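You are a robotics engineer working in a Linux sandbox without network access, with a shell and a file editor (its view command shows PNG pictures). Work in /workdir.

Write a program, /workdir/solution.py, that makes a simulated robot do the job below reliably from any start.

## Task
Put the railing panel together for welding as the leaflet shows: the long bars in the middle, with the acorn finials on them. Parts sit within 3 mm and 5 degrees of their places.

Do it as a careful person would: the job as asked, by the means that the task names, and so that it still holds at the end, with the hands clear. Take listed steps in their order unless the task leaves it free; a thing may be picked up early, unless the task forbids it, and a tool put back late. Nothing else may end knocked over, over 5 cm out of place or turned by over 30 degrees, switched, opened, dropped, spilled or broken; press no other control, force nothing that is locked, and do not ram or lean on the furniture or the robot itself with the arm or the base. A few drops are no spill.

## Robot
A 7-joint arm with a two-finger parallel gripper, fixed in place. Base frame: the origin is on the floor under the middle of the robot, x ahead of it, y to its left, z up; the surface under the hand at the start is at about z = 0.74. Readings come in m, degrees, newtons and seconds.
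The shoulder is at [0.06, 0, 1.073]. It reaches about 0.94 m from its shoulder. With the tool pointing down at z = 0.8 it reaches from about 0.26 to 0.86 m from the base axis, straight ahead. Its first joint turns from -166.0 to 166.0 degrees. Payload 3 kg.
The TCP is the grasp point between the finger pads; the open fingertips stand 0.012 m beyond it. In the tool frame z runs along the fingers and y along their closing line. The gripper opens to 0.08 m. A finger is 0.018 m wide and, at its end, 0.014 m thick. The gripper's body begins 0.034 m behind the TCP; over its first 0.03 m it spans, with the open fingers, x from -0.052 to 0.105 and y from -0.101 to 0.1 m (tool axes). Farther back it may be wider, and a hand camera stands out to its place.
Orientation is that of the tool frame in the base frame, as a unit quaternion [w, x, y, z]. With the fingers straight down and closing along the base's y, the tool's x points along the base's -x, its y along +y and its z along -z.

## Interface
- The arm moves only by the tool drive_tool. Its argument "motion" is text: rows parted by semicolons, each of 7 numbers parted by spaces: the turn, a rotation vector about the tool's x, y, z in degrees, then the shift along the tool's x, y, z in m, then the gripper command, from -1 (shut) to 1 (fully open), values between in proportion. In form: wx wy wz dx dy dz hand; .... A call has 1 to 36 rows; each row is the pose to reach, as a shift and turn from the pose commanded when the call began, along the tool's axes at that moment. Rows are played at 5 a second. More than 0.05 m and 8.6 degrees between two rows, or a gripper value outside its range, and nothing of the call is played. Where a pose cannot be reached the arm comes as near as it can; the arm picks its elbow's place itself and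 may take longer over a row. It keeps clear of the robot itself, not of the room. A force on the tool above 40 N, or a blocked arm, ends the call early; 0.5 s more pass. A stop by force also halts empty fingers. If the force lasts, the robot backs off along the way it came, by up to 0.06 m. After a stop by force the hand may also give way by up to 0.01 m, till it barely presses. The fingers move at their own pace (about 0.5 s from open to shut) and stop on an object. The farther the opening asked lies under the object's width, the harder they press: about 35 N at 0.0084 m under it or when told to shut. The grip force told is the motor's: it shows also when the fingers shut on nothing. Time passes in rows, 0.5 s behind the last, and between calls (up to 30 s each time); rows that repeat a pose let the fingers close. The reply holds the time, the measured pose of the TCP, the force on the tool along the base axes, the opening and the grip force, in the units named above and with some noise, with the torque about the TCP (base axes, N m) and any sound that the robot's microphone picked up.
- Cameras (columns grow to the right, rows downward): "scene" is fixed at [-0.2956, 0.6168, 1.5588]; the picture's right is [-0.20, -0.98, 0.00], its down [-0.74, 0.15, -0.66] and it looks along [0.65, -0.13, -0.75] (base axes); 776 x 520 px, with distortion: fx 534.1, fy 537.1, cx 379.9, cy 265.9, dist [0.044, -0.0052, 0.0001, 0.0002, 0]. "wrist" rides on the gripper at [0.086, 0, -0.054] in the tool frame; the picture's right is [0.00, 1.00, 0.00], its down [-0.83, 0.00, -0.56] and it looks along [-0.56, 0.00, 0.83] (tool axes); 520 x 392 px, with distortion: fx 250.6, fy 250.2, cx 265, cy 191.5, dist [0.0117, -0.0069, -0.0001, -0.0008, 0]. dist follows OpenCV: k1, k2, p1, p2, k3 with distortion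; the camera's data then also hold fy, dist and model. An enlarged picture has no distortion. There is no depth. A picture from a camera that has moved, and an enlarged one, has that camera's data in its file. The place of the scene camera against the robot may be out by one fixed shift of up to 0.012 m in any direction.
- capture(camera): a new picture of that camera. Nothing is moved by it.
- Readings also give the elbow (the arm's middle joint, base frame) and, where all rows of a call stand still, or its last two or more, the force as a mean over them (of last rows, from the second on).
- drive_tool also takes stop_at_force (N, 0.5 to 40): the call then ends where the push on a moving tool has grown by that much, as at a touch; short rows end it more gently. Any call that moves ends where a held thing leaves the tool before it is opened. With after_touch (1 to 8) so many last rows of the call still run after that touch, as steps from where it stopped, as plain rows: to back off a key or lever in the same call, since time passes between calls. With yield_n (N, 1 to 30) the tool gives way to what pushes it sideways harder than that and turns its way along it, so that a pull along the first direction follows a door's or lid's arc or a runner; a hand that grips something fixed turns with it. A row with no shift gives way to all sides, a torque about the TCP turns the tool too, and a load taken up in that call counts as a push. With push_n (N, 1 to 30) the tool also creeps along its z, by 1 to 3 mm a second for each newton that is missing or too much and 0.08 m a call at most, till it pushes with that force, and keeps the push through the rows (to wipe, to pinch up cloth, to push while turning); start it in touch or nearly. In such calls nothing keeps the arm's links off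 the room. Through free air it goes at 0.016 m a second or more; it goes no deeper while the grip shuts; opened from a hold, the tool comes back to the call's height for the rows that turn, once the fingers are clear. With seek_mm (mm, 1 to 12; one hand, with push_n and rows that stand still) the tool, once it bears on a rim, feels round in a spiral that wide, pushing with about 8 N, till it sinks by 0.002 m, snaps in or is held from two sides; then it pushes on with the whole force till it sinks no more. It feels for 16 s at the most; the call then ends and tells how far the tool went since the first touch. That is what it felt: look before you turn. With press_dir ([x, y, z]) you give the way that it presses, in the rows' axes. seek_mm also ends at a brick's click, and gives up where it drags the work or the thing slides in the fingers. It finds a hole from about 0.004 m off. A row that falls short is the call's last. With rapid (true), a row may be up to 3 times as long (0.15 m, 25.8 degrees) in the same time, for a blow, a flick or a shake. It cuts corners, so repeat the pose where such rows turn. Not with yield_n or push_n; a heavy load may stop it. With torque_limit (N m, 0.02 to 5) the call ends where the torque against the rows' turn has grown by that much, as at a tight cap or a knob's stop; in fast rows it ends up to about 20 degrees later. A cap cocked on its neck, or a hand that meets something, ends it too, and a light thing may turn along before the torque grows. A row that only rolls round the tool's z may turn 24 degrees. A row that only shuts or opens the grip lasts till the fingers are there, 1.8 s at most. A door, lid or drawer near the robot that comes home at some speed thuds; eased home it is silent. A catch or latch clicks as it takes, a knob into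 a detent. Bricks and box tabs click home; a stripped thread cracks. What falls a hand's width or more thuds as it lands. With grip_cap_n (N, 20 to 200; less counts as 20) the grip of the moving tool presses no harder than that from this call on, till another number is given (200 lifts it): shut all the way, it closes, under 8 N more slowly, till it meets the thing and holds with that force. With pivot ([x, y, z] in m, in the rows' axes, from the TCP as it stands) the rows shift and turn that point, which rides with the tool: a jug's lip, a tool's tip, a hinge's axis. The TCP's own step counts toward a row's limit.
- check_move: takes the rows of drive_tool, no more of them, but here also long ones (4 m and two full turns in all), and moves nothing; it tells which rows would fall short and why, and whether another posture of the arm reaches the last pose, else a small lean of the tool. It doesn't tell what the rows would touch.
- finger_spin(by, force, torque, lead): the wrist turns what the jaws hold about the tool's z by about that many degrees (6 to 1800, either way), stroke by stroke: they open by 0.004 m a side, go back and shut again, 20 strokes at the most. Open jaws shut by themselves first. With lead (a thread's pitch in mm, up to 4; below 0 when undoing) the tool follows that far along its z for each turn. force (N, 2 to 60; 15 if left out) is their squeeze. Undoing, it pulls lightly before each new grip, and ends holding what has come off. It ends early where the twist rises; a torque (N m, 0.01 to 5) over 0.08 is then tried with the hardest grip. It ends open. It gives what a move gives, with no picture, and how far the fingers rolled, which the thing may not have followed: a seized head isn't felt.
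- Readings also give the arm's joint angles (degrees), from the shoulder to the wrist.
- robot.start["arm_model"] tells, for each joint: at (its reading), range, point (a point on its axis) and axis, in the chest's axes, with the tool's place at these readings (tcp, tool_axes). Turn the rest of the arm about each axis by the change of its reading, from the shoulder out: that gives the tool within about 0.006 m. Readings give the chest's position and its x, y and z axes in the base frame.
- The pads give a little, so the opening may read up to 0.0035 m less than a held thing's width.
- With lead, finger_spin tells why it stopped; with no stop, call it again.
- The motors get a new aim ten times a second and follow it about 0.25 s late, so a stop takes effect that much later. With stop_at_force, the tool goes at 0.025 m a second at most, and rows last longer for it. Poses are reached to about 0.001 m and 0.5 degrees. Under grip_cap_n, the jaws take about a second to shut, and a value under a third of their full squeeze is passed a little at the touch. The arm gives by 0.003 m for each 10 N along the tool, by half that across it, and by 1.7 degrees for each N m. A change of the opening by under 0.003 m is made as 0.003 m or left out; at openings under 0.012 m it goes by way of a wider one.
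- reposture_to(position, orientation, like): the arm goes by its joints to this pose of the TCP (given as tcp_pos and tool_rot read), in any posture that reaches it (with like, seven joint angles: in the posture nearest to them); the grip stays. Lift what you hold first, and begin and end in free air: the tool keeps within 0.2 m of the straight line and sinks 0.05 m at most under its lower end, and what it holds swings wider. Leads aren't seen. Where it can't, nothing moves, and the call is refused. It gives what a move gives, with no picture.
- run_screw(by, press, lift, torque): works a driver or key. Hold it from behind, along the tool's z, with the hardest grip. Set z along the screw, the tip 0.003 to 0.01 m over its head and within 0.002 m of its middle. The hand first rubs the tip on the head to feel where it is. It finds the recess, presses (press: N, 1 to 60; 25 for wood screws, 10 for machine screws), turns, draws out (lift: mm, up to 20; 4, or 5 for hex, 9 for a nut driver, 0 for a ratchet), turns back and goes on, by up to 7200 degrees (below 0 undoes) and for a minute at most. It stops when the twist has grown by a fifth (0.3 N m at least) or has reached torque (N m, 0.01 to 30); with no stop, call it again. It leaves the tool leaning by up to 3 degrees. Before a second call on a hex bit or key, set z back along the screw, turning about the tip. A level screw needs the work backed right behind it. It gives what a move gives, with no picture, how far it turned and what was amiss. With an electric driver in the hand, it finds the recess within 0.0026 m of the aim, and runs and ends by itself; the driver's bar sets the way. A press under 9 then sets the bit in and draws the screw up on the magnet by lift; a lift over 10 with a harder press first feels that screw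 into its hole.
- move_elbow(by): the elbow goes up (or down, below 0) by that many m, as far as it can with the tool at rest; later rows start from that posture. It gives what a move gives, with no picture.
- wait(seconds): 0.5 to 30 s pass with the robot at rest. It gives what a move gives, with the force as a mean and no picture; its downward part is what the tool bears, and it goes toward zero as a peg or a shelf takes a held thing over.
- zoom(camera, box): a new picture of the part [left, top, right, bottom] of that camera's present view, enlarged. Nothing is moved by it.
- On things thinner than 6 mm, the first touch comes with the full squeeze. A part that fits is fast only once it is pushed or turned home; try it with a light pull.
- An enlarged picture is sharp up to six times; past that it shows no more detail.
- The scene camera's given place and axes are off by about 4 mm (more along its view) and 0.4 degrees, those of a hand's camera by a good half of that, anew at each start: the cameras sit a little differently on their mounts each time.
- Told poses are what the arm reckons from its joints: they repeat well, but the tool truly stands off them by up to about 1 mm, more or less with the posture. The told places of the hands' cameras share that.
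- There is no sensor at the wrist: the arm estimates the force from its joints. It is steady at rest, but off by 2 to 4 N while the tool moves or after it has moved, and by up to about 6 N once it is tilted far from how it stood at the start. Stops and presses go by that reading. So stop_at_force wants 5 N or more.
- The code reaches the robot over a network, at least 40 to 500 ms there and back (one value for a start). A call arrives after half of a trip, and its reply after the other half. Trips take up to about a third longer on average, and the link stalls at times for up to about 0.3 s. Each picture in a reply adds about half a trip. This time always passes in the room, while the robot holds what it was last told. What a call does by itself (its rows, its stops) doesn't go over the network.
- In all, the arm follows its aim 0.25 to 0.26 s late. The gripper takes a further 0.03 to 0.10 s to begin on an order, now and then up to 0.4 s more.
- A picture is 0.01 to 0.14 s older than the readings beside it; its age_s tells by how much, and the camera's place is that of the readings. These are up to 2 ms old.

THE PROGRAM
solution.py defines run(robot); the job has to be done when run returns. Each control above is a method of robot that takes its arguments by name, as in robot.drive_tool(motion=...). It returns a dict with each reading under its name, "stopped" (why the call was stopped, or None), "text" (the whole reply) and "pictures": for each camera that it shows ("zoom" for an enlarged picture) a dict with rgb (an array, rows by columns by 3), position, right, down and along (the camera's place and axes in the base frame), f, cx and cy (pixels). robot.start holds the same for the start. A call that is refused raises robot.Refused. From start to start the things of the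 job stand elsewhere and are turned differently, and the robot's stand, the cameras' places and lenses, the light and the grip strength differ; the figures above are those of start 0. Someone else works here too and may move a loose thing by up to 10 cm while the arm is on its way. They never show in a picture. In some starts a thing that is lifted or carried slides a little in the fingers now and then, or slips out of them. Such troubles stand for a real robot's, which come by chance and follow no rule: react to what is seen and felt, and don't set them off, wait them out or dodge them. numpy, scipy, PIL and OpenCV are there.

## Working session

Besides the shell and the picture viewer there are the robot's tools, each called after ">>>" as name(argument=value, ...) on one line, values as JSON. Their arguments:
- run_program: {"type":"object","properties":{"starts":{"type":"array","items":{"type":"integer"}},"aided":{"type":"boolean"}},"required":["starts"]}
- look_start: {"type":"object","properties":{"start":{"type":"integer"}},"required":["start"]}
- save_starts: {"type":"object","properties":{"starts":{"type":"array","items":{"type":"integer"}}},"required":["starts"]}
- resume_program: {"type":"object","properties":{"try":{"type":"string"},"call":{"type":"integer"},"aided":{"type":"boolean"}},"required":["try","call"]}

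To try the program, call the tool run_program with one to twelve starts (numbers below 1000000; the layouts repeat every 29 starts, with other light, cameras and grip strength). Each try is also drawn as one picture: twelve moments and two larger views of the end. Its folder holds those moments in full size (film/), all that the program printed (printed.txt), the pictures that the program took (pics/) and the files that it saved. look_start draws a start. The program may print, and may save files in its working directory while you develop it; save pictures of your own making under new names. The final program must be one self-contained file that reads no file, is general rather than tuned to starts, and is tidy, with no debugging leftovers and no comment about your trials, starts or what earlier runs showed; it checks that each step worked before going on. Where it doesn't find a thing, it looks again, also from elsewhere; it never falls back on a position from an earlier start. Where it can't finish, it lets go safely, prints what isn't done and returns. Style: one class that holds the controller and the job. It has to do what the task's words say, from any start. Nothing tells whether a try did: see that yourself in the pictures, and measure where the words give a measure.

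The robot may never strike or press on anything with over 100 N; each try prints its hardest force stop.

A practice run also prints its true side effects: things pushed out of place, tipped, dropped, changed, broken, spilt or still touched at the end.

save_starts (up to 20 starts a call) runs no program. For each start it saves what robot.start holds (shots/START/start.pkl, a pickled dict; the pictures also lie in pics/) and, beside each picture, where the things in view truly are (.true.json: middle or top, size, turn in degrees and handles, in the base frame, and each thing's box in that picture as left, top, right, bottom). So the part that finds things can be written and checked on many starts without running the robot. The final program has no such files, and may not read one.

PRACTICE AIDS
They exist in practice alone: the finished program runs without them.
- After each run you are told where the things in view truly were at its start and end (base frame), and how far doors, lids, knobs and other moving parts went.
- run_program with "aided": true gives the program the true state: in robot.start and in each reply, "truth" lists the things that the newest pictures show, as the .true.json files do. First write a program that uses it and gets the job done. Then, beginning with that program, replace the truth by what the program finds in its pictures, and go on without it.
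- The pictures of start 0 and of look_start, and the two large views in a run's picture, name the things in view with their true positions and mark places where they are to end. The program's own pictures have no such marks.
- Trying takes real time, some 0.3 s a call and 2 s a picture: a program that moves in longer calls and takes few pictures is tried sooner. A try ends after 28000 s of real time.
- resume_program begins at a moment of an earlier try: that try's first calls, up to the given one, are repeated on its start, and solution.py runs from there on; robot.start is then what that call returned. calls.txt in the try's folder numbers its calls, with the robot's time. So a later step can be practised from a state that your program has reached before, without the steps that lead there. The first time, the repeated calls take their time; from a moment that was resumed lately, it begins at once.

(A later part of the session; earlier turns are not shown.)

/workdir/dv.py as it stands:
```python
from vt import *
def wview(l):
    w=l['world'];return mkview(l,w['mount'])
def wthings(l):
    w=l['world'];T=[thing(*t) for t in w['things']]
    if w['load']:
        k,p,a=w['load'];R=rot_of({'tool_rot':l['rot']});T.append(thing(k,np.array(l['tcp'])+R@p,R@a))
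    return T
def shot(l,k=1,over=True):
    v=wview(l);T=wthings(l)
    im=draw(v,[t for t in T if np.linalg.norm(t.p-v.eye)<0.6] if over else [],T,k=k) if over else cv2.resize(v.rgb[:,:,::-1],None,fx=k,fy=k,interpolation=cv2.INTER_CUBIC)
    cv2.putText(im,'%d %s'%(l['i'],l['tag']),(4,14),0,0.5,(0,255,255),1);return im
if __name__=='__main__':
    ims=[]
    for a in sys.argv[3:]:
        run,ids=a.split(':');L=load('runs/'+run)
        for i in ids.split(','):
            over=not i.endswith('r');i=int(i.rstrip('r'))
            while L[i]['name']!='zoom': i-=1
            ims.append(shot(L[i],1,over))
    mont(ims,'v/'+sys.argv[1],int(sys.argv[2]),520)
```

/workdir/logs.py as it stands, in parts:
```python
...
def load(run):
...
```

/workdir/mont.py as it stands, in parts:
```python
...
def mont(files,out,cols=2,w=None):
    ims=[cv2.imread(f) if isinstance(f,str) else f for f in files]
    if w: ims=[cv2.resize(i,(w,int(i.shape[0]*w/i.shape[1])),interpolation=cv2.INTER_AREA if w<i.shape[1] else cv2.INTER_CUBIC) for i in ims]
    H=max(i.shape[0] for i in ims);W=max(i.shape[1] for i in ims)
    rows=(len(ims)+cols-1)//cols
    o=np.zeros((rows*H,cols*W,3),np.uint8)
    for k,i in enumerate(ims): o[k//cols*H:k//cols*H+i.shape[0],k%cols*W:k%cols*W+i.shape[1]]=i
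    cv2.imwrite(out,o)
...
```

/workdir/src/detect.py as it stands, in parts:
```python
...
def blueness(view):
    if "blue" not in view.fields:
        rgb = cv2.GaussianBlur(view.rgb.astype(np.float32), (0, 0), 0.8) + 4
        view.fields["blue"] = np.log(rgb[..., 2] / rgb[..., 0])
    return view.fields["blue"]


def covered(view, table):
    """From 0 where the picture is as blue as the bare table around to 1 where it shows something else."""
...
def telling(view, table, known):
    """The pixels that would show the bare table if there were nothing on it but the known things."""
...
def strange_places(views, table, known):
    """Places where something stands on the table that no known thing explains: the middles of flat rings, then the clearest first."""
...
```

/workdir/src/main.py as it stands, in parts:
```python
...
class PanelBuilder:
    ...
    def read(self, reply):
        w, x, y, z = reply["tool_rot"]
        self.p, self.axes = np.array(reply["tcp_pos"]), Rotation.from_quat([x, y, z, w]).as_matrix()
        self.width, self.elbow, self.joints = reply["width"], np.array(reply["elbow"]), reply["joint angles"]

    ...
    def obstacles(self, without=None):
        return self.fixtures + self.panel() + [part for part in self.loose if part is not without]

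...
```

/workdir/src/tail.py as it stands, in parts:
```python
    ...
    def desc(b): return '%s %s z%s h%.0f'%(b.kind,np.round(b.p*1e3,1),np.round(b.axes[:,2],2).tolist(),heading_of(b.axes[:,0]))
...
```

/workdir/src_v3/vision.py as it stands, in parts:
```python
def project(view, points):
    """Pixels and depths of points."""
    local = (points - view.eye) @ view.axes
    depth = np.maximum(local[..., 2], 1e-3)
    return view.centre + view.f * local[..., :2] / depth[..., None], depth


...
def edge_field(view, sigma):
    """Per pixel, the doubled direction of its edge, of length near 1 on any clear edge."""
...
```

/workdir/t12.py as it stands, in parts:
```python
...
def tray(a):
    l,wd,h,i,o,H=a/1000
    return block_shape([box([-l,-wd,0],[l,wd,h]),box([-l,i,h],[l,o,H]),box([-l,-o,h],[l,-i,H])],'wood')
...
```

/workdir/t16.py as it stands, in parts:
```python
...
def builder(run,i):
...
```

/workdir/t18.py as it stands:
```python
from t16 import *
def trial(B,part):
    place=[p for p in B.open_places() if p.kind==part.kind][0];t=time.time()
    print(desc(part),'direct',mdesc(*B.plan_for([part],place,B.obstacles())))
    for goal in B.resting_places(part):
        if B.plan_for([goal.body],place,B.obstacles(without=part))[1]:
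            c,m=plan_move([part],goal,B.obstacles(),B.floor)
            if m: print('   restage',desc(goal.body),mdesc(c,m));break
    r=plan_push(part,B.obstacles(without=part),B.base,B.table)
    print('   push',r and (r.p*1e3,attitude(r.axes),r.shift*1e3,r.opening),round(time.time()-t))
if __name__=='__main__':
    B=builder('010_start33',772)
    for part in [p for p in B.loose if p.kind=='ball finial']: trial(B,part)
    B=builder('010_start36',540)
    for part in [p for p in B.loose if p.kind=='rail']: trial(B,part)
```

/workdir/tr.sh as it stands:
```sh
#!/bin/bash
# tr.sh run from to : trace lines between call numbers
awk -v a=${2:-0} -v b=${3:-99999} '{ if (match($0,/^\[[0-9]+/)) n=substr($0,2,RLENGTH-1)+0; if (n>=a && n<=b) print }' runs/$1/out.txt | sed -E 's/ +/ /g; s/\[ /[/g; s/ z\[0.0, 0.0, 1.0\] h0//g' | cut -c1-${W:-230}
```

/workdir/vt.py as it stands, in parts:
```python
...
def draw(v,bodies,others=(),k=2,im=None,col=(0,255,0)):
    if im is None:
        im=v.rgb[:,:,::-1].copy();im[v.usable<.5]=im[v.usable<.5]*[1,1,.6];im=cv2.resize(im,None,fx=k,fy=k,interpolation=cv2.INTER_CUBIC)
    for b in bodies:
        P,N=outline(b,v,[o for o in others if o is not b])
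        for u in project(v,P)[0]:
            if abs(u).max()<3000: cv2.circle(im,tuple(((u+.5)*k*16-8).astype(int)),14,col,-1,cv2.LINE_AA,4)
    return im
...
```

```bash
cd /workdir && W=260 ./tr.sh 011_start40 0 120 | head -40; echo ...; sed -n 118,150p runs/011_start40/out.txt | cut -c1-260
```

```text
[26 56s] mount [0.6 -1.6 1.3 0.2 4.7 -0.7] base [535. -56.9 739.9] z[0.0, 0.0, 1.0] h90
[35 84s] lying rail rail [556.9 -295.7 747.4] z[0.0, 0.0, 1.0] h177 [0.82, 0.8, 0.8]
[39 92s] lying rail rail [478.3 -399.9 747.4] z[0.0, 0.0, 1.0] h3 [0.88, 0.82, 0.82]
[43 99s] study [522. -462. 754.9] ['unknown [477. -462. 754.9]', 'unknown [507. -462. 754.9]', 'unknown [537. -462. 754.9]', 'unknown [567. -462. 754.9]'] [0.39, 0.4, 0.31, 0.35]
[43 99s] survey cpu 26 missing {'sleeve': 4, 'ball finial': 2, 'acorn finial': 2, 'ring': 3} ['leaflet', 'rack', 'unknown', 'unknown', 'unknown', 'unknown'] base [535.1 -56.9 739.8] z[0.0, 0.0, 1.0] h90
 short 484 305; long 535 305; short 585 305; long 635 305; rail 557 -296; rail 478 -400
[43 99s] ===== long bar -0.033
[43 99s] pick long bar [534.8 305. 833.9] att [0. 0. -0.] grip [0. 0. 76.] rel [105.3 0. -0. ] 0.012 0
[48 122s] feel True [0.2 -0.1 -1. ] [0.4, 1.0, 0.1]
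[50 124s] gripped 0.0158 [0.8, 0.8, 0.86, 0.86]
[54 132s] load [-0.8 0.3 -0.4] [-0.1 0.3 0. ] True 0.83
[54 132s] base [-0.1 -0.1 0.2] -0.02 tips [0. 0. 0.] [0.91]
[54 132s] release [-44.7 -0.3 0.1] 0.012 0
[56 136s] feel True [-0.2 -0.1 1.9] [0.1, 1.9, 2.4]
[62 147s] misfit long bar 0.27 [0.85, 0.85] [-0.1 -0. 0.8] [0.2 -0.1 -0. ]
[62 147s] ===== long bar 0.033
[62 147s] pick long bar [634.8 305.1 833.9] att [0. 0. -0.] grip [0. 0. 76.] rel [120.3 0. -0. ] 0.012 0
Setback: something new lies next to the long bar.
[89 213s] study [453. -465. 754.9] ['unknown [453. -459. 754.9]', 'unknown [483. -459. 754.9]'] [0.22, 0.34]
[93 224s] study [513. -465. 754.9] ['unknown [543. -459. 754.9]'] [0.32]
[97 233s] study [468. -507. 754.9] ['unknown [429. -486. 754.9]', 'unknown [465. -489. 754.9]'] [0.0, 0.14]
[97 233s] survey cpu 49 missing {'sleeve': 4, 'ball finial': 2, 'acorn finial': 2, 'ring': 3} ['leaflet', 'rack', 'unknown', 'unknown', 'unknown', 'unknown', 'unknown'] base [535.2 -57.1 739.9] z[0.0, 0.0, 1.0] h90
 short 484 305; short 585 305; long 635 305; rail 557 -296; rail 478 -400
[97 233s] ===== long bar 0.033
[97 233s] pick long bar [634.8 305.1 833.9] att [0. 0. -0.] grip [0. 0. 76.] rel [120.3 0. -0. ] 0.012 0
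Setback: something new lies next to the long bar.
[120 293s] study [453. -462. 754.9] ['unknown [453. -462. 754.9]', 'unknown [483. -462. 754.9]'] [0.38, 0.36]
...
[376 773s]   load [-0.3  0.1  1. ] [-0.1 -0.9 -0. ] True 0.81
[380 777s]   load [ 0.3  0.2 -0.1] [-0.1 -0.  -0. ] True 0.75
[380 777s]   release [195.3  45.9   0.2] 0.003 0.0232
[382 785s]   feel True [-0.1 -0.5 -0.5] [0.8, 0.6, 0.3]
[388 792s]   misfit sleeve 0.06 [0.73, 0.73] [-0.2  0.1 -0.1] [-0.2 -0.  -0. ]
[388 792s] ===== rail 0.0
[388 792s] pick rail [ 556.9 -295.7  747.4] z[0.0, 0.0, 1.0] h177 att [177.1   0.   -0. ] grip [33.   0.   7.2] rel [176.2   0.   -0. ] 0.012 0
Setback: something new lies next to the rail.
[412 854s] study [ 639.  -612.   754.9]  [] []
[412 854s] survey cpu 132 missing {} ['leaflet', 'tray', 'rack'] base [535.2 -56.9 739.9] z[0.0, 0.0, 1.0] h90
      rail 557 -296; rail 478 -400; ball  606 269; ball  706 187; acorn 649 65; acorn 722 -21; ring 706 -132; ring 379 -191; ring 360 -486
[412 854s] ===== rail 0.0
[412 854s] pick rail [ 556.9 -295.7  747.4] z[0.0, 0.0, 1.0] h177 att [177.1   0.   -0. ] grip [33.   0.   7.2] rel [176.2   0.   -0. ] 0.012 0
Setback: something new lies next to the rail.
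[439 922s] study [ 597.  -420.   754.9]  [] []
[443 928s] study [ 648.  -468.   754.9]  [] []
[447 934s] study [ 663.  -504.   754.9]  [] []
[451 940s] study [ 534.  -609.   754.9]  [] []
[455 946s] study [ 477.  -552.   754.9]  [] []
[459 952s] study [ 453.  -525.   754.9]  [] []
[459 952s] survey cpu 145 missing {} ['leaflet', 'tray', 'rack'] base [534.8 -57.2 740. ] z[0.0, 0.0, 1.0] h90
      rail 557 -296; rail 478 -400; ball  606 269; ball  706 187; acorn 649 65; acorn 722 -21; ring 706 -132; ring 379 -191; ring 360 -486
[459 952s] ===== rail 0.0
[459 952s] pick rail [ 556.9 -295.7  747.4] z[0.0, 0.0, 1.0] h177 att [177.1   0.   -0. ] grip [33.   0.   7.2] rel [176.1   0.   -0. ] 0.012 0
Setback: something new lies next to the rail.
[483 1013s] study [ 387.  -702.   754.9]  [] []
[483 1013s] survey cpu 157 missing {} ['leaflet', 'tray', 'rack'] base [535.  -57.1 739.9] z[0.0, 0.0, 1.0] h90
      rail 557 -296; rail 478 -400; ball  606 269; ball  706 187; acorn 649 65; acorn 722 -21; ring 706 -132; ring 379 -191; ring 360 -486
[483 1013s] ===== rail 0.0
[483 1013s] pick rail [ 556.9 -295.7  747.4] z[0.0, 0.0, 1.0] h177 att [177.1   0.   -0. ] grip [33.   0.   7.2] rel [-3.9  0.  -0. ] 0.012 0
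Setback: something new lies next to the rail.
[511 1084s] study [ 429.  -537.   754.9]  [] []
[515 1090s] study [ 594.  -513.   754.9]  [] []
```

```bash
cd /workdir && sed -n 178,275p runs/011_start40/out.txt | sed -E 's/ +/ /g; s/\[ /[/g; s/ z\[0.0, 0.0, 1.0\] h0//g' | cut -c1-240
```

```text
[583 1200s] gripped 0.0195 [0.75, 0.75, 0.77, 0.75]
[588 1207s] load [0.1 0.7 -0.1] [-0. 0. 0.] True 0.92
[588 1207s] base [-0.2 0.3 -0.4] 0.04 tips [0. 0. 0.] [0.74, 0.69, 0.0]
[588 1207s] release [-89.7 -10. 0. ] 0.003 0.0132
[590 1215s] feel True [0.2 0.5 -0.6] [0.5, 0.8, -0.7]
[597 1227s] misfit ring 0.37 [0.76, 0.76] [-0.5 -0.9 0.4] [0. 0. -0.5]
[597 1227s] ===== ring -0.066
[597 1227s] pick ring [359.7 -486.3 763.9] z[0.87, 0.49, 0.0] h30 att [119.6 -0. -0. ] grip [-13. -29.5 0. ] rel [90.3 5. -0. ] 0.003 0.003
Setback: something new lies next to the ring.
[623 1290s] study [636. -609. 754.9] [] []
[623 1290s] survey cpu 189 missing {} ['leaflet', 'tray', 'rack'] base [535.2 -56.8 739.8] z[0.0, 0.0, 1.0] h90
 rail 478 -400; ball 606 269; ball 706 187; acorn 649 65; acorn 722 -21; ring 379 -191; ring 360 -486
[623 1290s] ===== ring -0.066
[623 1290s] pick ring [359.7 -486.3 763.9] z[0.87, 0.49, 0.0] h30 att [119.6 -0. -0. ] grip [-13. -29.5 0. ] rel [90.3 5. -0. ] 0.003 0.003
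Setback: something new lies next to the ring.
[653 1360s] study [597. -420. 754.9] [] []
[657 1367s] study [648. -468. 754.9] [] []
[661 1372s] study [660. -501. 754.9] [] []
[665 1379s] study [540. -606. 754.9] [] []
[669 1385s] study [480. -546. 754.9] [] []
[673 1390s] study [447. -516. 754.9] [] []
[677 1396s] study [660. -687. 754.9] [] []
[677 1396s] survey cpu 199 missing {} ['leaflet', 'tray', 'rack'] base [534.9 -56.6 739.9] z[0.0, 0.0, 1.0] h90
 rail 478 -400; ball 606 269; ball 706 187; acorn 649 65; acorn 722 -21; ring 379 -191; ring 360 -486
[677 1396s] ===== ring -0.066
[677 1396s] pick ring [359.7 -486.3 763.9] z[0.87, 0.49, 0.0] h30 att [119.6 -0. -0. ] grip [-13. -29.5 0. ] rel [90.3 5. -0. ] 0.003 0.003
Setback: something new lies next to the ring.
[698 1436s] survey cpu 207 missing {} ['leaflet', 'tray', 'rack'] base [535.1 -56.9 739.8] z[0.0, 0.0, 1.0] h90
 rail 478 -400; ball 606 269; ball 706 187; acorn 649 65; acorn 722 -21; ring 379 -191; ring 360 -486
[698 1436s] ===== ring -0.066
[698 1436s] pick ring [359.7 -486.3 763.9] z[0.87, 0.49, 0.0] h30 att [119.6 -0. -0. ] grip [-13. -29.5 0. ] rel [90.3 5. -0. ] 0.003 0.003
Setback: something new lies next to the ring.
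[728 1515s] study [721.8 -20.9 764.4] ['acorn finial [721.8 -20.7 764.4]'] [0.81]
[732 1524s] study [594. -423. 754.9] [] []
[736 1530s] study [597. -516. 754.9] [] []
[740 1536s] study [633. -537. 754.9] [] []
[744 1542s] study [645. -585. 754.9] [] []
[748 1547s] study [768. -594. 754.9] [] []
[752 1554s] study [432. -573. 754.9] [] []
[756 1559s] study [447. -597. 754.9] [] []
[760 1566s] study [498. -678. 754.9] [] []
[760 1566s] survey cpu 220 missing {} ['leaflet', 'tray', 'rack'] base [535.1 -56.8 739.8] z[0.0, 0.0, 1.0] h90
 rail 478 -400; ball 606 269; ball 706 187; acorn 649 65; ring 379 -191; ring 360 -486; acorn 722 -21
[760 1566s] ===== ring -0.066
[760 1566s] pick ring [359.7 -486.3 763.9] z[0.87, 0.49, 0.0] h30 att [119.6 -0. -0. ] grip [-13. -29.5 0. ] rel [90.3 5. -0. ] 0.003 0.003
[766 1577s] feel True [-0.4 -0.2 -0.5] [0.8, 0.8, -0.9]
[768 1579s] gripped 0.0195 [0.91, 0.91, 0.98, 0.98]
[772 1586s] load [-0.1 0.4 0.3] [-0.7 0.1 0.1] True 0.9
[772 1586s] base [-0.1 -0.2 -0.3] 0.00 tips [0. 0. 0.] [0.75, 0.0, 0.71]
[772 1586s] release [90.4 4.9 0.7] 0.003 0.0024
[774 1594s] feel True [-0.4 -0.7 0. ] [0.1, 1.4, -1.5]
[780 1604s] misfit ring 0.5 [0.76, 0.76] [1.5 0.3 0.2] [0. -0. -0.2]
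[780 1604s] ===== ring 0.066
[780 1604s] pick ring [378.8 -191. 763.9] z[0.94, 0.35, 0.0] h21 att [110.6 15. -0. ] grip [-13. -29.5 0. ] rel [-89.7 5. 0. ] 0.003 0.003
[786 1615s] feel True [-0.5 0.3 -0.2] [-0.1, 0.9, 1.0]
[788 1617s] gripped 0.0195 [0.77, 0.77, 0.96, 0.96]
[792 1625s] load [0.1 0.7 -0.2] [-0.3 -0. 0.1] True 0.85
[792 1625s] base [-0.2 0.1 0.1] 0.02 tips [0. 0. 0.] [0.76, 0.66, 0.0]
[792 1625s] release [-89.6 5. 0.3] 0.006 0.0059
[794 1633s] feel True [0.1 -0.3 0.2] [-0.4, 0.0, -0.4]
[800 1643s] misfit ring 0.34 [0.75, 0.76] [-0.4 -0.9 0.3] [-0. 0. 0.3]
[800 1643s] ===== rail 0.0
[800 1643s] push rail [478.3 -399.9 747.4] z[0.0, 0.0, 1.0] h3
[800 1643s] plan None
Setback: the hand cannot get at the rail.
[821 1702s] study [567. -420. 754.9] [] []
[825 1708s] study [636. -612. 754.9] [] []
[825 1708s] survey cpu 242 missing {} ['leaflet', 'tray', 'rack'] base [535.1 -56.8 739.7] z[0.0, 0.0, 1.0] h90
 rail 478 -400; ball 606 269; ball 706 187; acorn 649 65; acorn 722 -21
[825 1708s] ===== rail 0.0
[825 1708s] push rail [478.3 -399.9 747.4] z[0.0, 0.0, 1.0] h3
[825 1708s] plan None
Setback: the hand cannot get at the rail.
[849 1776s] study [597. -420. 754.9] [] []
[853 1782s] study [648. -468. 754.9] [] []
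[857 1789s] study [660. -501. 754.9] [] []
[861 1796s] study [507. -585. 754.9] [] []
[865 1802s] study [474. -549. 754.9] [] []
[869 1807s] study [450. -525. 754.9] [] []
[873 1813s] study [537. -615. 754.9] [] []
[873 1813s] survey cpu 261 missing {} ['leaflet', 'tray', 'rack'] base [535.2 -56.7 739.8] z[0.0, 0.0, 1.0] h90
 rail 478 -400; ball 606 269; ball 706 187; acorn 649 65; acorn 722 -21
[873 1813s] ===== rail 0.0
[873 1813s] push rail [478.3 -399.9 747.4] z[0.0, 0.0, 1.0] h3
[873 1813s] plan None
Setback: the hand cannot get at the rail.
[894 1874s] study [513. -573. 754.9] [] []
[898 1880s] study [576. -630. 754.9] [] []
[898 1880s] survey cpu 279 missing {} ['leaflet', 'tray', 'rack'] base [535.3 -56.8 739.8] z[0.0, 0.0, 1.0] h90
 rail 478 -400; ball 606 269; ball 706 187; acorn 649 65; acorn 722 -21
[898 1880s] ===== rail 0.0
[898 1880s] push rail [478.3 -399.9 747.4] z[0.0, 0.0, 1.0] h3
[898 1880s] plan None
Setback: the hand cannot get at the rail.
[922 1948s] study [594. -423. 754.9] [] []
[926 1955s] study [597. -513. 754.9] [] []
[930 1960s] study [633. -540. 754.9] [] []
[934 1966s] study [645. -585. 754.9] [] []
```

```bash
cd /workdir && python - <<'E'
from dv import *
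L=load('runs/011_start40')
print([ (l['i']) for l in L[:30] if l['name']=='zoom'])
print([ (l['i'],l['tag']) for l in L[385:400] if l['name']=='zoom'])
print([ (l['i'],l['tag']) for l in L[595:605] if l['name']=='zoom'])
E
ls runs/011_start40 | head; ls runs/011_start40/film | head -20; ls runs | tail -20
```

```text
[2, 4, 6, 8, 10, 12, 14, 16, 18, 20, 22, 24, 26, 29]
[(386, 'misfit'), (388, 'misfit'), (391, 'pick'), (395, 'sweep'), (397, 'sweep'), (399, 'sweep')]
[(597, 'misfit'), (600, 'pick'), (602, 'pick')]
calls.txt
film
film.png
log.pkl
out.txt
pics
printed.txt
solution.py
00_0s.png
01_68s.png
02_132s.png
03_221s.png
04_365s.png
05_508s.png
06_800s.png
07_1059s.png
08_1308s.png
09_1612s.png
10_1891s.png
11_2235s.png
009_start0
009_start1
009_start2
009_start3
009_start4
009_start5
010_start29
010_start30
010_start31
010_start32
010_start33
010_start34
010_start35
010_start36
011_start37
011_start38
011_start39
011_start40
011_start42
011_start43
```

```bash
cd /workdir && python dv.py a.png 3 011_start40:2,4,6,8,10,12,14,391,602 && echo ok
```

```text
ok
```

View /workdir/v/a.png

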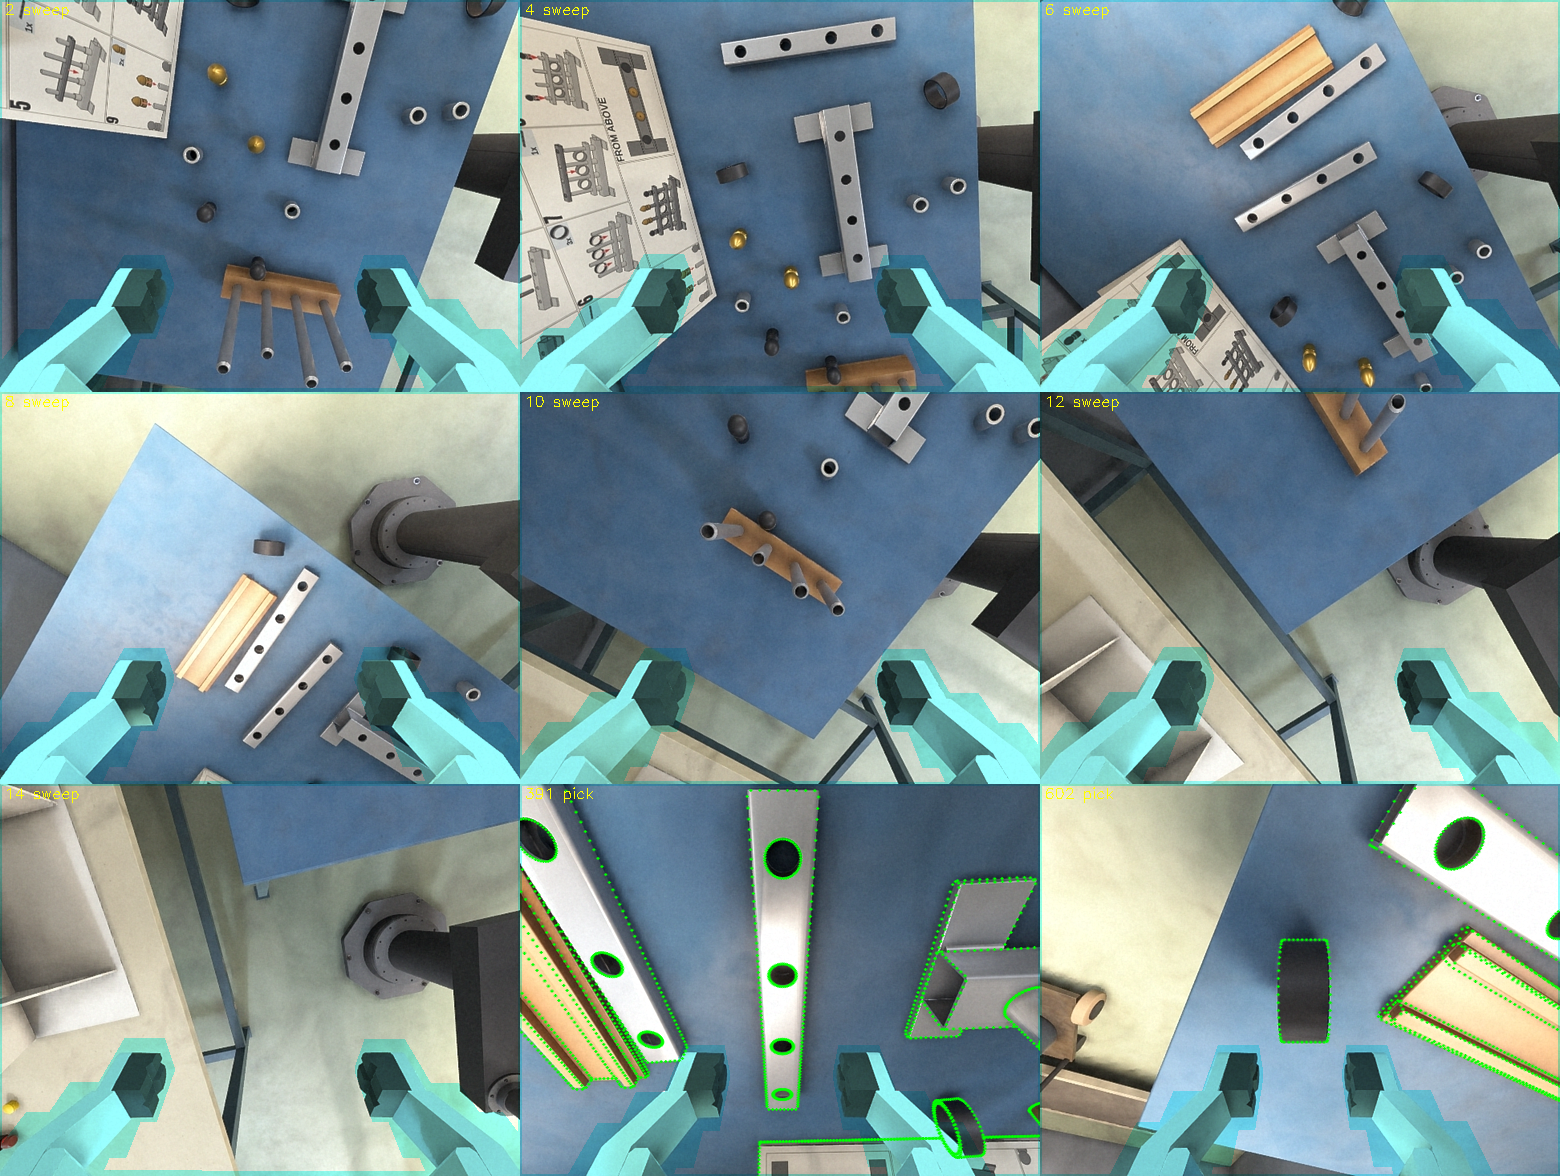

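```bash
cd /workdir && cat t22.py t24.py t20.py vt.py | head -120; cat > t29.py <<'E'
from t18 import *
B=builder('011_start40',803)
for b in B.obstacles(): 
    if b.kind in('rail','tray','rack','leaflet','base'): print(desc(b))
rail=[b for b in B.loose if b.kind=='rail'][0];tray=[b for b in B.fixtures if b.kind=='tray'][0]
for x in (-.125,-.099,-.066,-.033,0,.033,.066,.099,.125):
    q=rail.p+rail.axes@[x,-.015,0];print(x,((q-tray.p)@tray.axes*1e3).round(1))
E
python t29.py
```

```text
from t16 import *
def mapimg(B,extra=()):
    im=np.zeros((CELLS,CELLS,3),np.uint8);im[B.table.inset>0]=(90,60,30);im[B.table.inset>0.03]=(140,90,40)
    for b in B.obstacles()+list(extra):
        P=b.p+b.shape.skin@b.axes.T;c=np.round((P[:,:2]-CORNER)/CELL).astype(int).clip(0,CELLS-1)
        im[c[:,1],c[:,0]]=(0,255,255) if b.kind in HOLDS else (0,0,255) if b.kind=='unknown' else (255,255,255)
    cv2.circle(im,(400,400),4,(0,255,0),-1)
    return cv2.resize(im[250:750,330:780][::-1],None,fx=1.5,fy=1.5,interpolation=cv2.INTER_NEAREST)
if __name__=='__main__':
    B=builder('010_start33',772);B2=builder('010_start36',540)
    mont([mapimg(B),mapimg(B2)],'v/a.png',2)
    for part in [p for p in B.loose if p.kind=='ball finial']:
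        oth=B.obstacles(without=part);pts=tops(oth);print(desc(part))
        for g in HOLDS[part.kind][-12:]:
            o=(gape(g.width),)*2;res=[]
            for axes in alike(part):
              for skew,_ in SKEWS:
                A=axes@g.axes@skew;p=part.p+axes@g.p
                if abs((axes@g.axes)[2,1])<0.15 and strain(p,A)<np.inf:
                    res.append((round(rise_needed(p,A,o,0.003,pts,B.floor)*1e3,1),round(rise_needed(p,A,o,0.003,pts[:0],B.floor)*1e3,1),attitude(A).round().tolist(),bool(clear_of(part,p,A,o))))
            print('   ',sorted(res)[:2])
from t16 import *
def sweep_at(run,i):
    L=load('runs/'+run)
    while L[i]['tag']!='sweep': i+=1
    j=i
    while L[j]['tag'] in('sweep','unwind'): j+=1
    V=[wview(l) for l in L[i:j] if l['name']=='zoom'];B=builder(run,j)
    B.table=find_table(V,B.floor);find_leaflet(V,B.table)
    return B,V
if __name__=='__main__':
    ims=[]
    for run,i in (('010_start30',584),('010_start32',543),('010_start30',395)):
        B,V=sweep_at(run,i)
        field=np.maximum(plan(V,B.table,B.obstacles(),[covered(v,B.table) for v in V],B.table.z+SEED_HEIGHT),0)*2
        k=np.hypot(*np.mgrid[-10:11,-10:11])*CELL;k=np.exp(-((k-0.0228)/0.002)**2);k/=k.sum()
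        ring=cv2.filter2D(field,-1,k.astype(np.float32));blob=cv2.GaussianBlur(field,(0,0),0.007/CELL)
        for nm,f in (('ring',ring),('blob',blob)):
            pk=np.flatnonzero((f>0.12)&(f==cv2.dilate(f,np.ones((9,9)))));print(run,nm,[((cell_place(p,0)[:2]*1e3).round().tolist(),round(float(f.ravel()[p]),2)) for p in pk[np.argsort(-f.ravel()[pk])] if radius_of(cell_place(p,0))<.93][:9])
        im=np.dstack([(B.table.inset>0)*.3,field,field])*255
        ims.append(cv2.resize(im[300:720,400:720][::-1].astype(np.uint8),None,fx=1.6,fy=1.6,interpolation=cv2.INTER_NEAREST))
    mont(ims,'v/a.png',3)
exec(open('vt.py').read())
import sys,json
def world(st):
    T=json.load(open(f'shots/{st}/pics/000_scene.true.json'))['things'];T=[from_truth(t) for t in T if t['name'] in NAMES]
    base=[t for t in T if t.kind=='base'][0];bars=[t for t in T if 'bar' in t.kind]
    return base,[t for t in T if t is not base and 'bar' not in t.kind]
if __name__=='__main__':
  for st in map(int,sys.argv[1:]):
    base,loose=world(st);fix=[base];print('start',st,'rel %.0f'%((heading_of(base.axes[:,0])-bearing(base.p))%180))
    for s in SLOTS:
        seat=thing(s.kind,base.p+base.axes@s.centre,base.axes@s.axes)
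        goal=Record(body=seat,fall=max(s.fall-.004,0),care=s.care)
        c=[b for b in loose if b.kind==s.kind]
        if c and s.kind in('sleeve','rail'):
            t=time.time()
            cost,m=plan_move(c,goal,fix+loose,.74);b=m.part if m else c[0]
            print('  %-7s rho %.2f cost %.1f t %.1f'%(s.kind,radius_of(b.p),cost,time.time()-t),*((attitude(m.pick[1]).round(),'tw %.0f'%posture(*m.pick).twist,(attitude(m.release.axes)-[heading_of(base.axes[:,0]),0,0]).round(),'tw %.0f'%posture(m.release.p,m.release.axes).twist,'m',m.release.margin,'rise %.3f'%m.release.rise,m.grip.p*1e3) if m else ()))
            loose=[o for o in loose if o is not b]
        elif c: loose=[o for o in loose if o is not c[0]]
        fix.append(seat)
import sys
for f in ('geo','shapes','body','vision','detect','plan'): exec(open(f'/workdir/src/{f}.py').read())
from logs import *; from mont import mont
from lib0 import rot_of
NAMES={'railing base':'base','short round bar':'short bar','long round bar':'long bar','spacer sleeve':'sleeve','ball finial':'ball finial','acorn finial':'acorn finial','drilled rail':'rail','tube ring':'ring'}
def from_truth(t):
    k=NAMES[t['name']];p=np.array(t['centre']);R=turn(UP*np.radians(t['yaw']))
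    if k=='ring': R=R@turn([np.pi/2,0,0])
    if k=='base': p[2]=0.74
    if k in('sleeve','ball finial','acorn finial','rail') and p[2]<0.77: p[2]=0.74+SHAPES[k].half[2]
    return thing(k,p,R)
def mkview(l,cal=np.zeros(6)):
    return wrist_view(pic(l),cal,np.array(l['tcp']),rot_of({'tool_rot':l['rot']}),l['width'])
def draw(v,bodies,others=(),k=2,im=None,col=(0,255,0)):
    if im is None:
        im=v.rgb[:,:,::-1].copy();im[v.usable<.5]=im[v.usable<.5]*[1,1,.6];im=cv2.resize(im,None,fx=k,fy=k,interpolation=cv2.INTER_CUBIC)
    for b in bodies:
        P,N=outline(b,v,[o for o in others if o is not b])
        for u in project(v,P)[0]:
            if abs(u).max()<3000: cv2.circle(im,tuple(((u+.5)*k*16-8).astype(int)),14,col,-1,cv2.LINE_AA,4)
    return im
X_,Y_=np.eye(3)[:2]
import pickle,time
np.set_printoptions(precision=2,suppress=True,linewidth=180)
CAL=pickle.load(open('/workdir/cal.pkl','rb'))
def survey_views(st,tags=('survey',),cal=True):
    L=load(f'runs/007_start{st}')
    T={}
    for l in L:
        for t in l['reply'].get('truth',[]): T[(t['name'],tuple(np.round(t['centre'],2)))]=t
    return [mkview(l,CAL[st][0] if cal else np.zeros(6)) for l in L if l['pics'] and l['tag'] in tags],[from_truth(t) for t in T.values()]
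def onplane(v,u,z):
    d=v.axes@[*((np.array(u)-v.centre)/v.f),1];return v.eye+d*(z-v.eye[2])/d[2]
leaflet [ 789.7 -126.4  739.9] z[0.45, -0.0, 0.89] h-90
tray [ 529.5 -460.5  739.9] z[0.0, 0.0, 1.0] h0
rack [559.3 305.  739.9] z[0.0, 0.0, 1.0] h-0
base [534.8 -56.9 739.5] z[0.0, 0.0, 1.0] h90
rail [534.8 -56.9 808. ] z[0.0, 0.0, 1.0] h90
rail [ 478.3 -399.9  747.4] z[0.0, 0.0, 1.0] h3
-0.125 [-175.2   40.1    7.5]
-0.099 [-149.2   41.3    7.5]
-0.066 [-116.3   42.7    7.5]
-0.033 [-83.3  44.2   7.5]
0 [-50.3  45.7   7.5]
0.033 [-17.4  47.2   7.5]
0.066 [15.6 48.7  7.5]
0.099 [48.6 50.2  7.5]
0.125 [74.5 51.3  7.5]
```

```bash
cd /workdir && ls shots; grep -c Setback runs/011_*/out.txt; grep -h Setback runs/011_*/out.txt | sort | uniq -c; cat > t30.py <<'E'
from t16 import *
def alarms(run):
    T=open(f'runs/{run}/out.txt').read().split('\n');L=load('runs/'+run);out=[]
    for k,l in enumerate(T):
        if l.startswith('Setback: something new'):
            n=int(T[k-1][1:].split()[0]);i=n+1
            while L[i]['tag'] in('pick',): i+=1
            while L[i]['name']!='zoom': i-=1
            out.append(i)
    return out
if __name__=='__main__':
    ims=[]
    for run,ids in (('011_start40',(391,602,8)),('011_start37',alarms('011_start37')[:1])):
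        for i in ids:
            B=builder(run,i if i>50 else 391);l=B.L[i];v=wview(l);B.table.white=l['world']['white'] or B.table.white
            known=B.obstacles();P=strange_places([v],B.table,known)
            a=draw(v,[],k=1);c=(np.dstack([telling(v,B.table,known)*.4,covered(v,B.table),covered(v,B.table)])*255).astype(np.uint8)
            b=cv2.applyColorMap((np.clip((blueness(v)-B.table.white)/0.9+.1,0,1)*255).astype(np.uint8),cv2.COLORMAP_JET)
            for p in P: cv2.circle(a,tuple(project(v,p)[0].astype(int)),6,(0,0,255),2)
            print(run,i,len(P),B.table.white);ims+=[a,c,b]
    mont(ims,'v/a.png',3)
E
python t30.py
```

```text
0
1
10
11
12
13
14
2
3
4
5
6
7
8
9
runs/011_start37/out.txt:6
runs/011_start38/out.txt:8
runs/011_start39/out.txt:2
runs/011_start40/out.txt:19
runs/011_start42/out.txt:2
runs/011_start43/out.txt:1
      8 Setback: no ring is to be seen.
      3 Setback: something new lies next to the long bar.
      4 Setback: something new lies next to the rail.
      8 Setback: something new lies next to the ring.
      1 Setback: the acorn finial is not seen at its place.
      1 Setback: the acorn finial slipped out of the fingers.
      1 Setback: the ball finial is not where it was.
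      8 Setback: the hand cannot get at the rail.
      3 Setback: the ring slipped out of the fingers.
      1 Setback: the sleeve is not where it was.
011_start40 391 1 -0.015808213502168655
011_start40 602 6 -0.01944122463464737
011_start40 8 10 -0.01670648530125618
011_start37 363 2 0.06582542508840561
```

View /workdir/v/a.png

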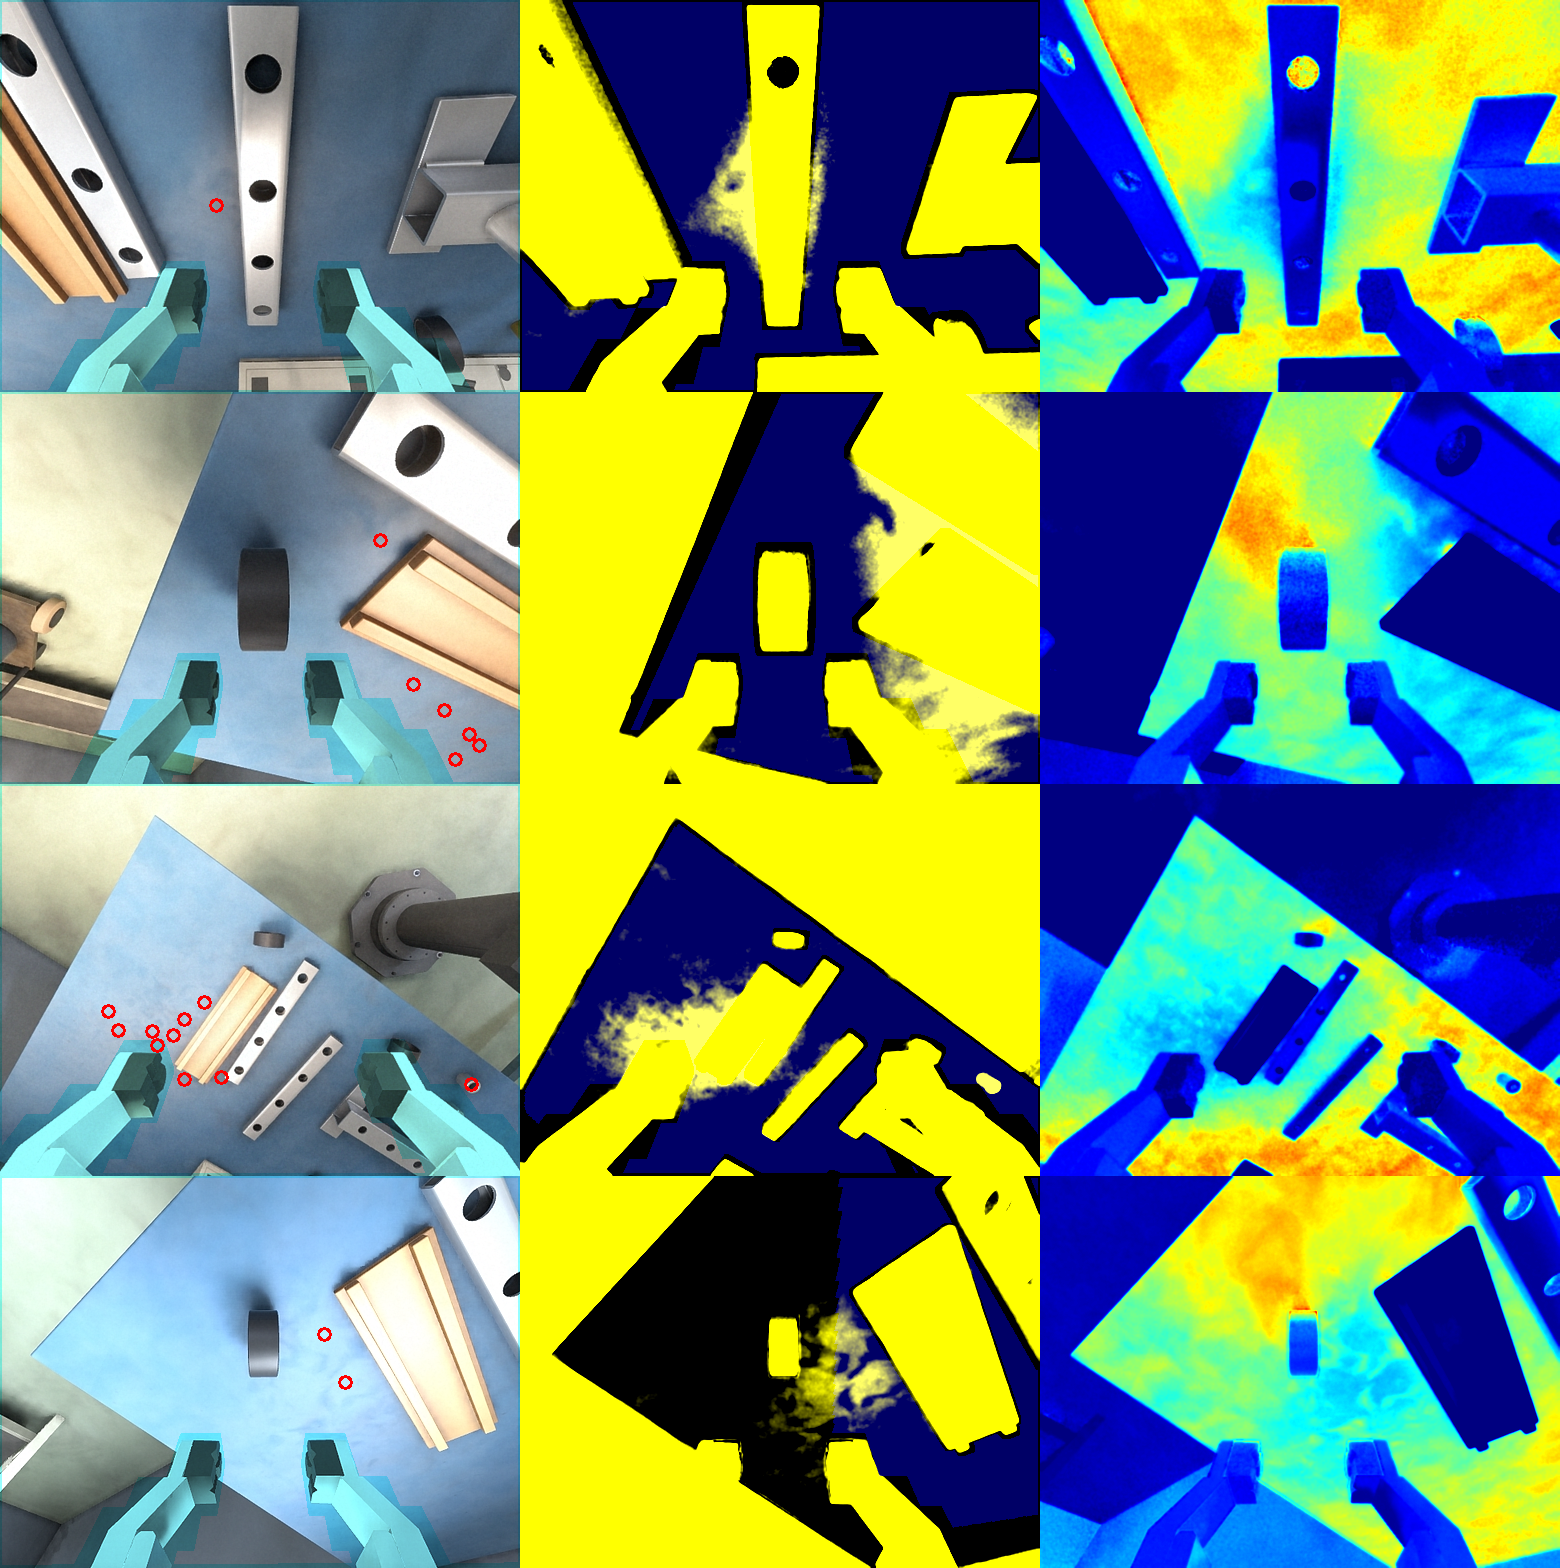

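```bash
cd /workdir && cat > t31.py <<'E'
from t16 import *
def covered0(view, table):
    blue = blueness(view) - table.white
    coarse = blue[::4, ::4]
    weight = np.clip((coarse - 0.2) / 0.15, 0, 1) ** 2
    usual = (cv2.GaussianBlur(coarse * weight, (0, 0), 8) + 0.025) / (cv2.GaussianBlur(weight, (0, 0), 8) + 0.05)
    return np.clip((0.78 - blue / cv2.resize(usual, blue.shape[::-1])) / 0.22, 0, 1)
def covered1(view, table, e=0.3, b=0.02, k=5, lo=0.06):
    pale=covered0(view,table);blue=blueness(view)-table.white
    soft=cv2.GaussianBlur(blue,(0,0),1.5)
    slope=np.hypot(*np.gradient(soft))
    even=(np.linalg.norm(edge_field(view,2.0),axis=2)<e)&(slope<b)&(soft>lo)
    labels,count=ndimage.label(cv2.morphologyEx(even.astype(np.uint8),cv2.MORPH_OPEN,np.ones((k,k))))
    bare=np.bincount(labels.ravel(),(1-pale).ravel())>0.25*np.bincount(labels.ravel())+100;bare[0]=False
    g=cv2.dilate(bare[labels].astype(np.uint8),np.ones((5,5)))
    return pale*(1-g)
if __name__=='__main__':
    ims=[]
    for run,ids in (('011_start40',(391,602,8)),('011_start37',(363,))):
        for i in ids:
            B=builder(run,i if i>50 else 391);l=B.L[i];v=wview(l);B.table.white=l['world']['white'] or B.table.white
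            ims+=[draw(v,[],k=1)]+[(np.dstack([c0,c0,c1])*255).astype(np.uint8) for c0,c1 in [(covered0(v,B.table)*.5,covered1(v,B.table,*a)) for a in ((.3,.02),(.5,.03))]]
    mont(ims,'v/a.png',3)
E
python t31.py
```

```text
(no output)
```

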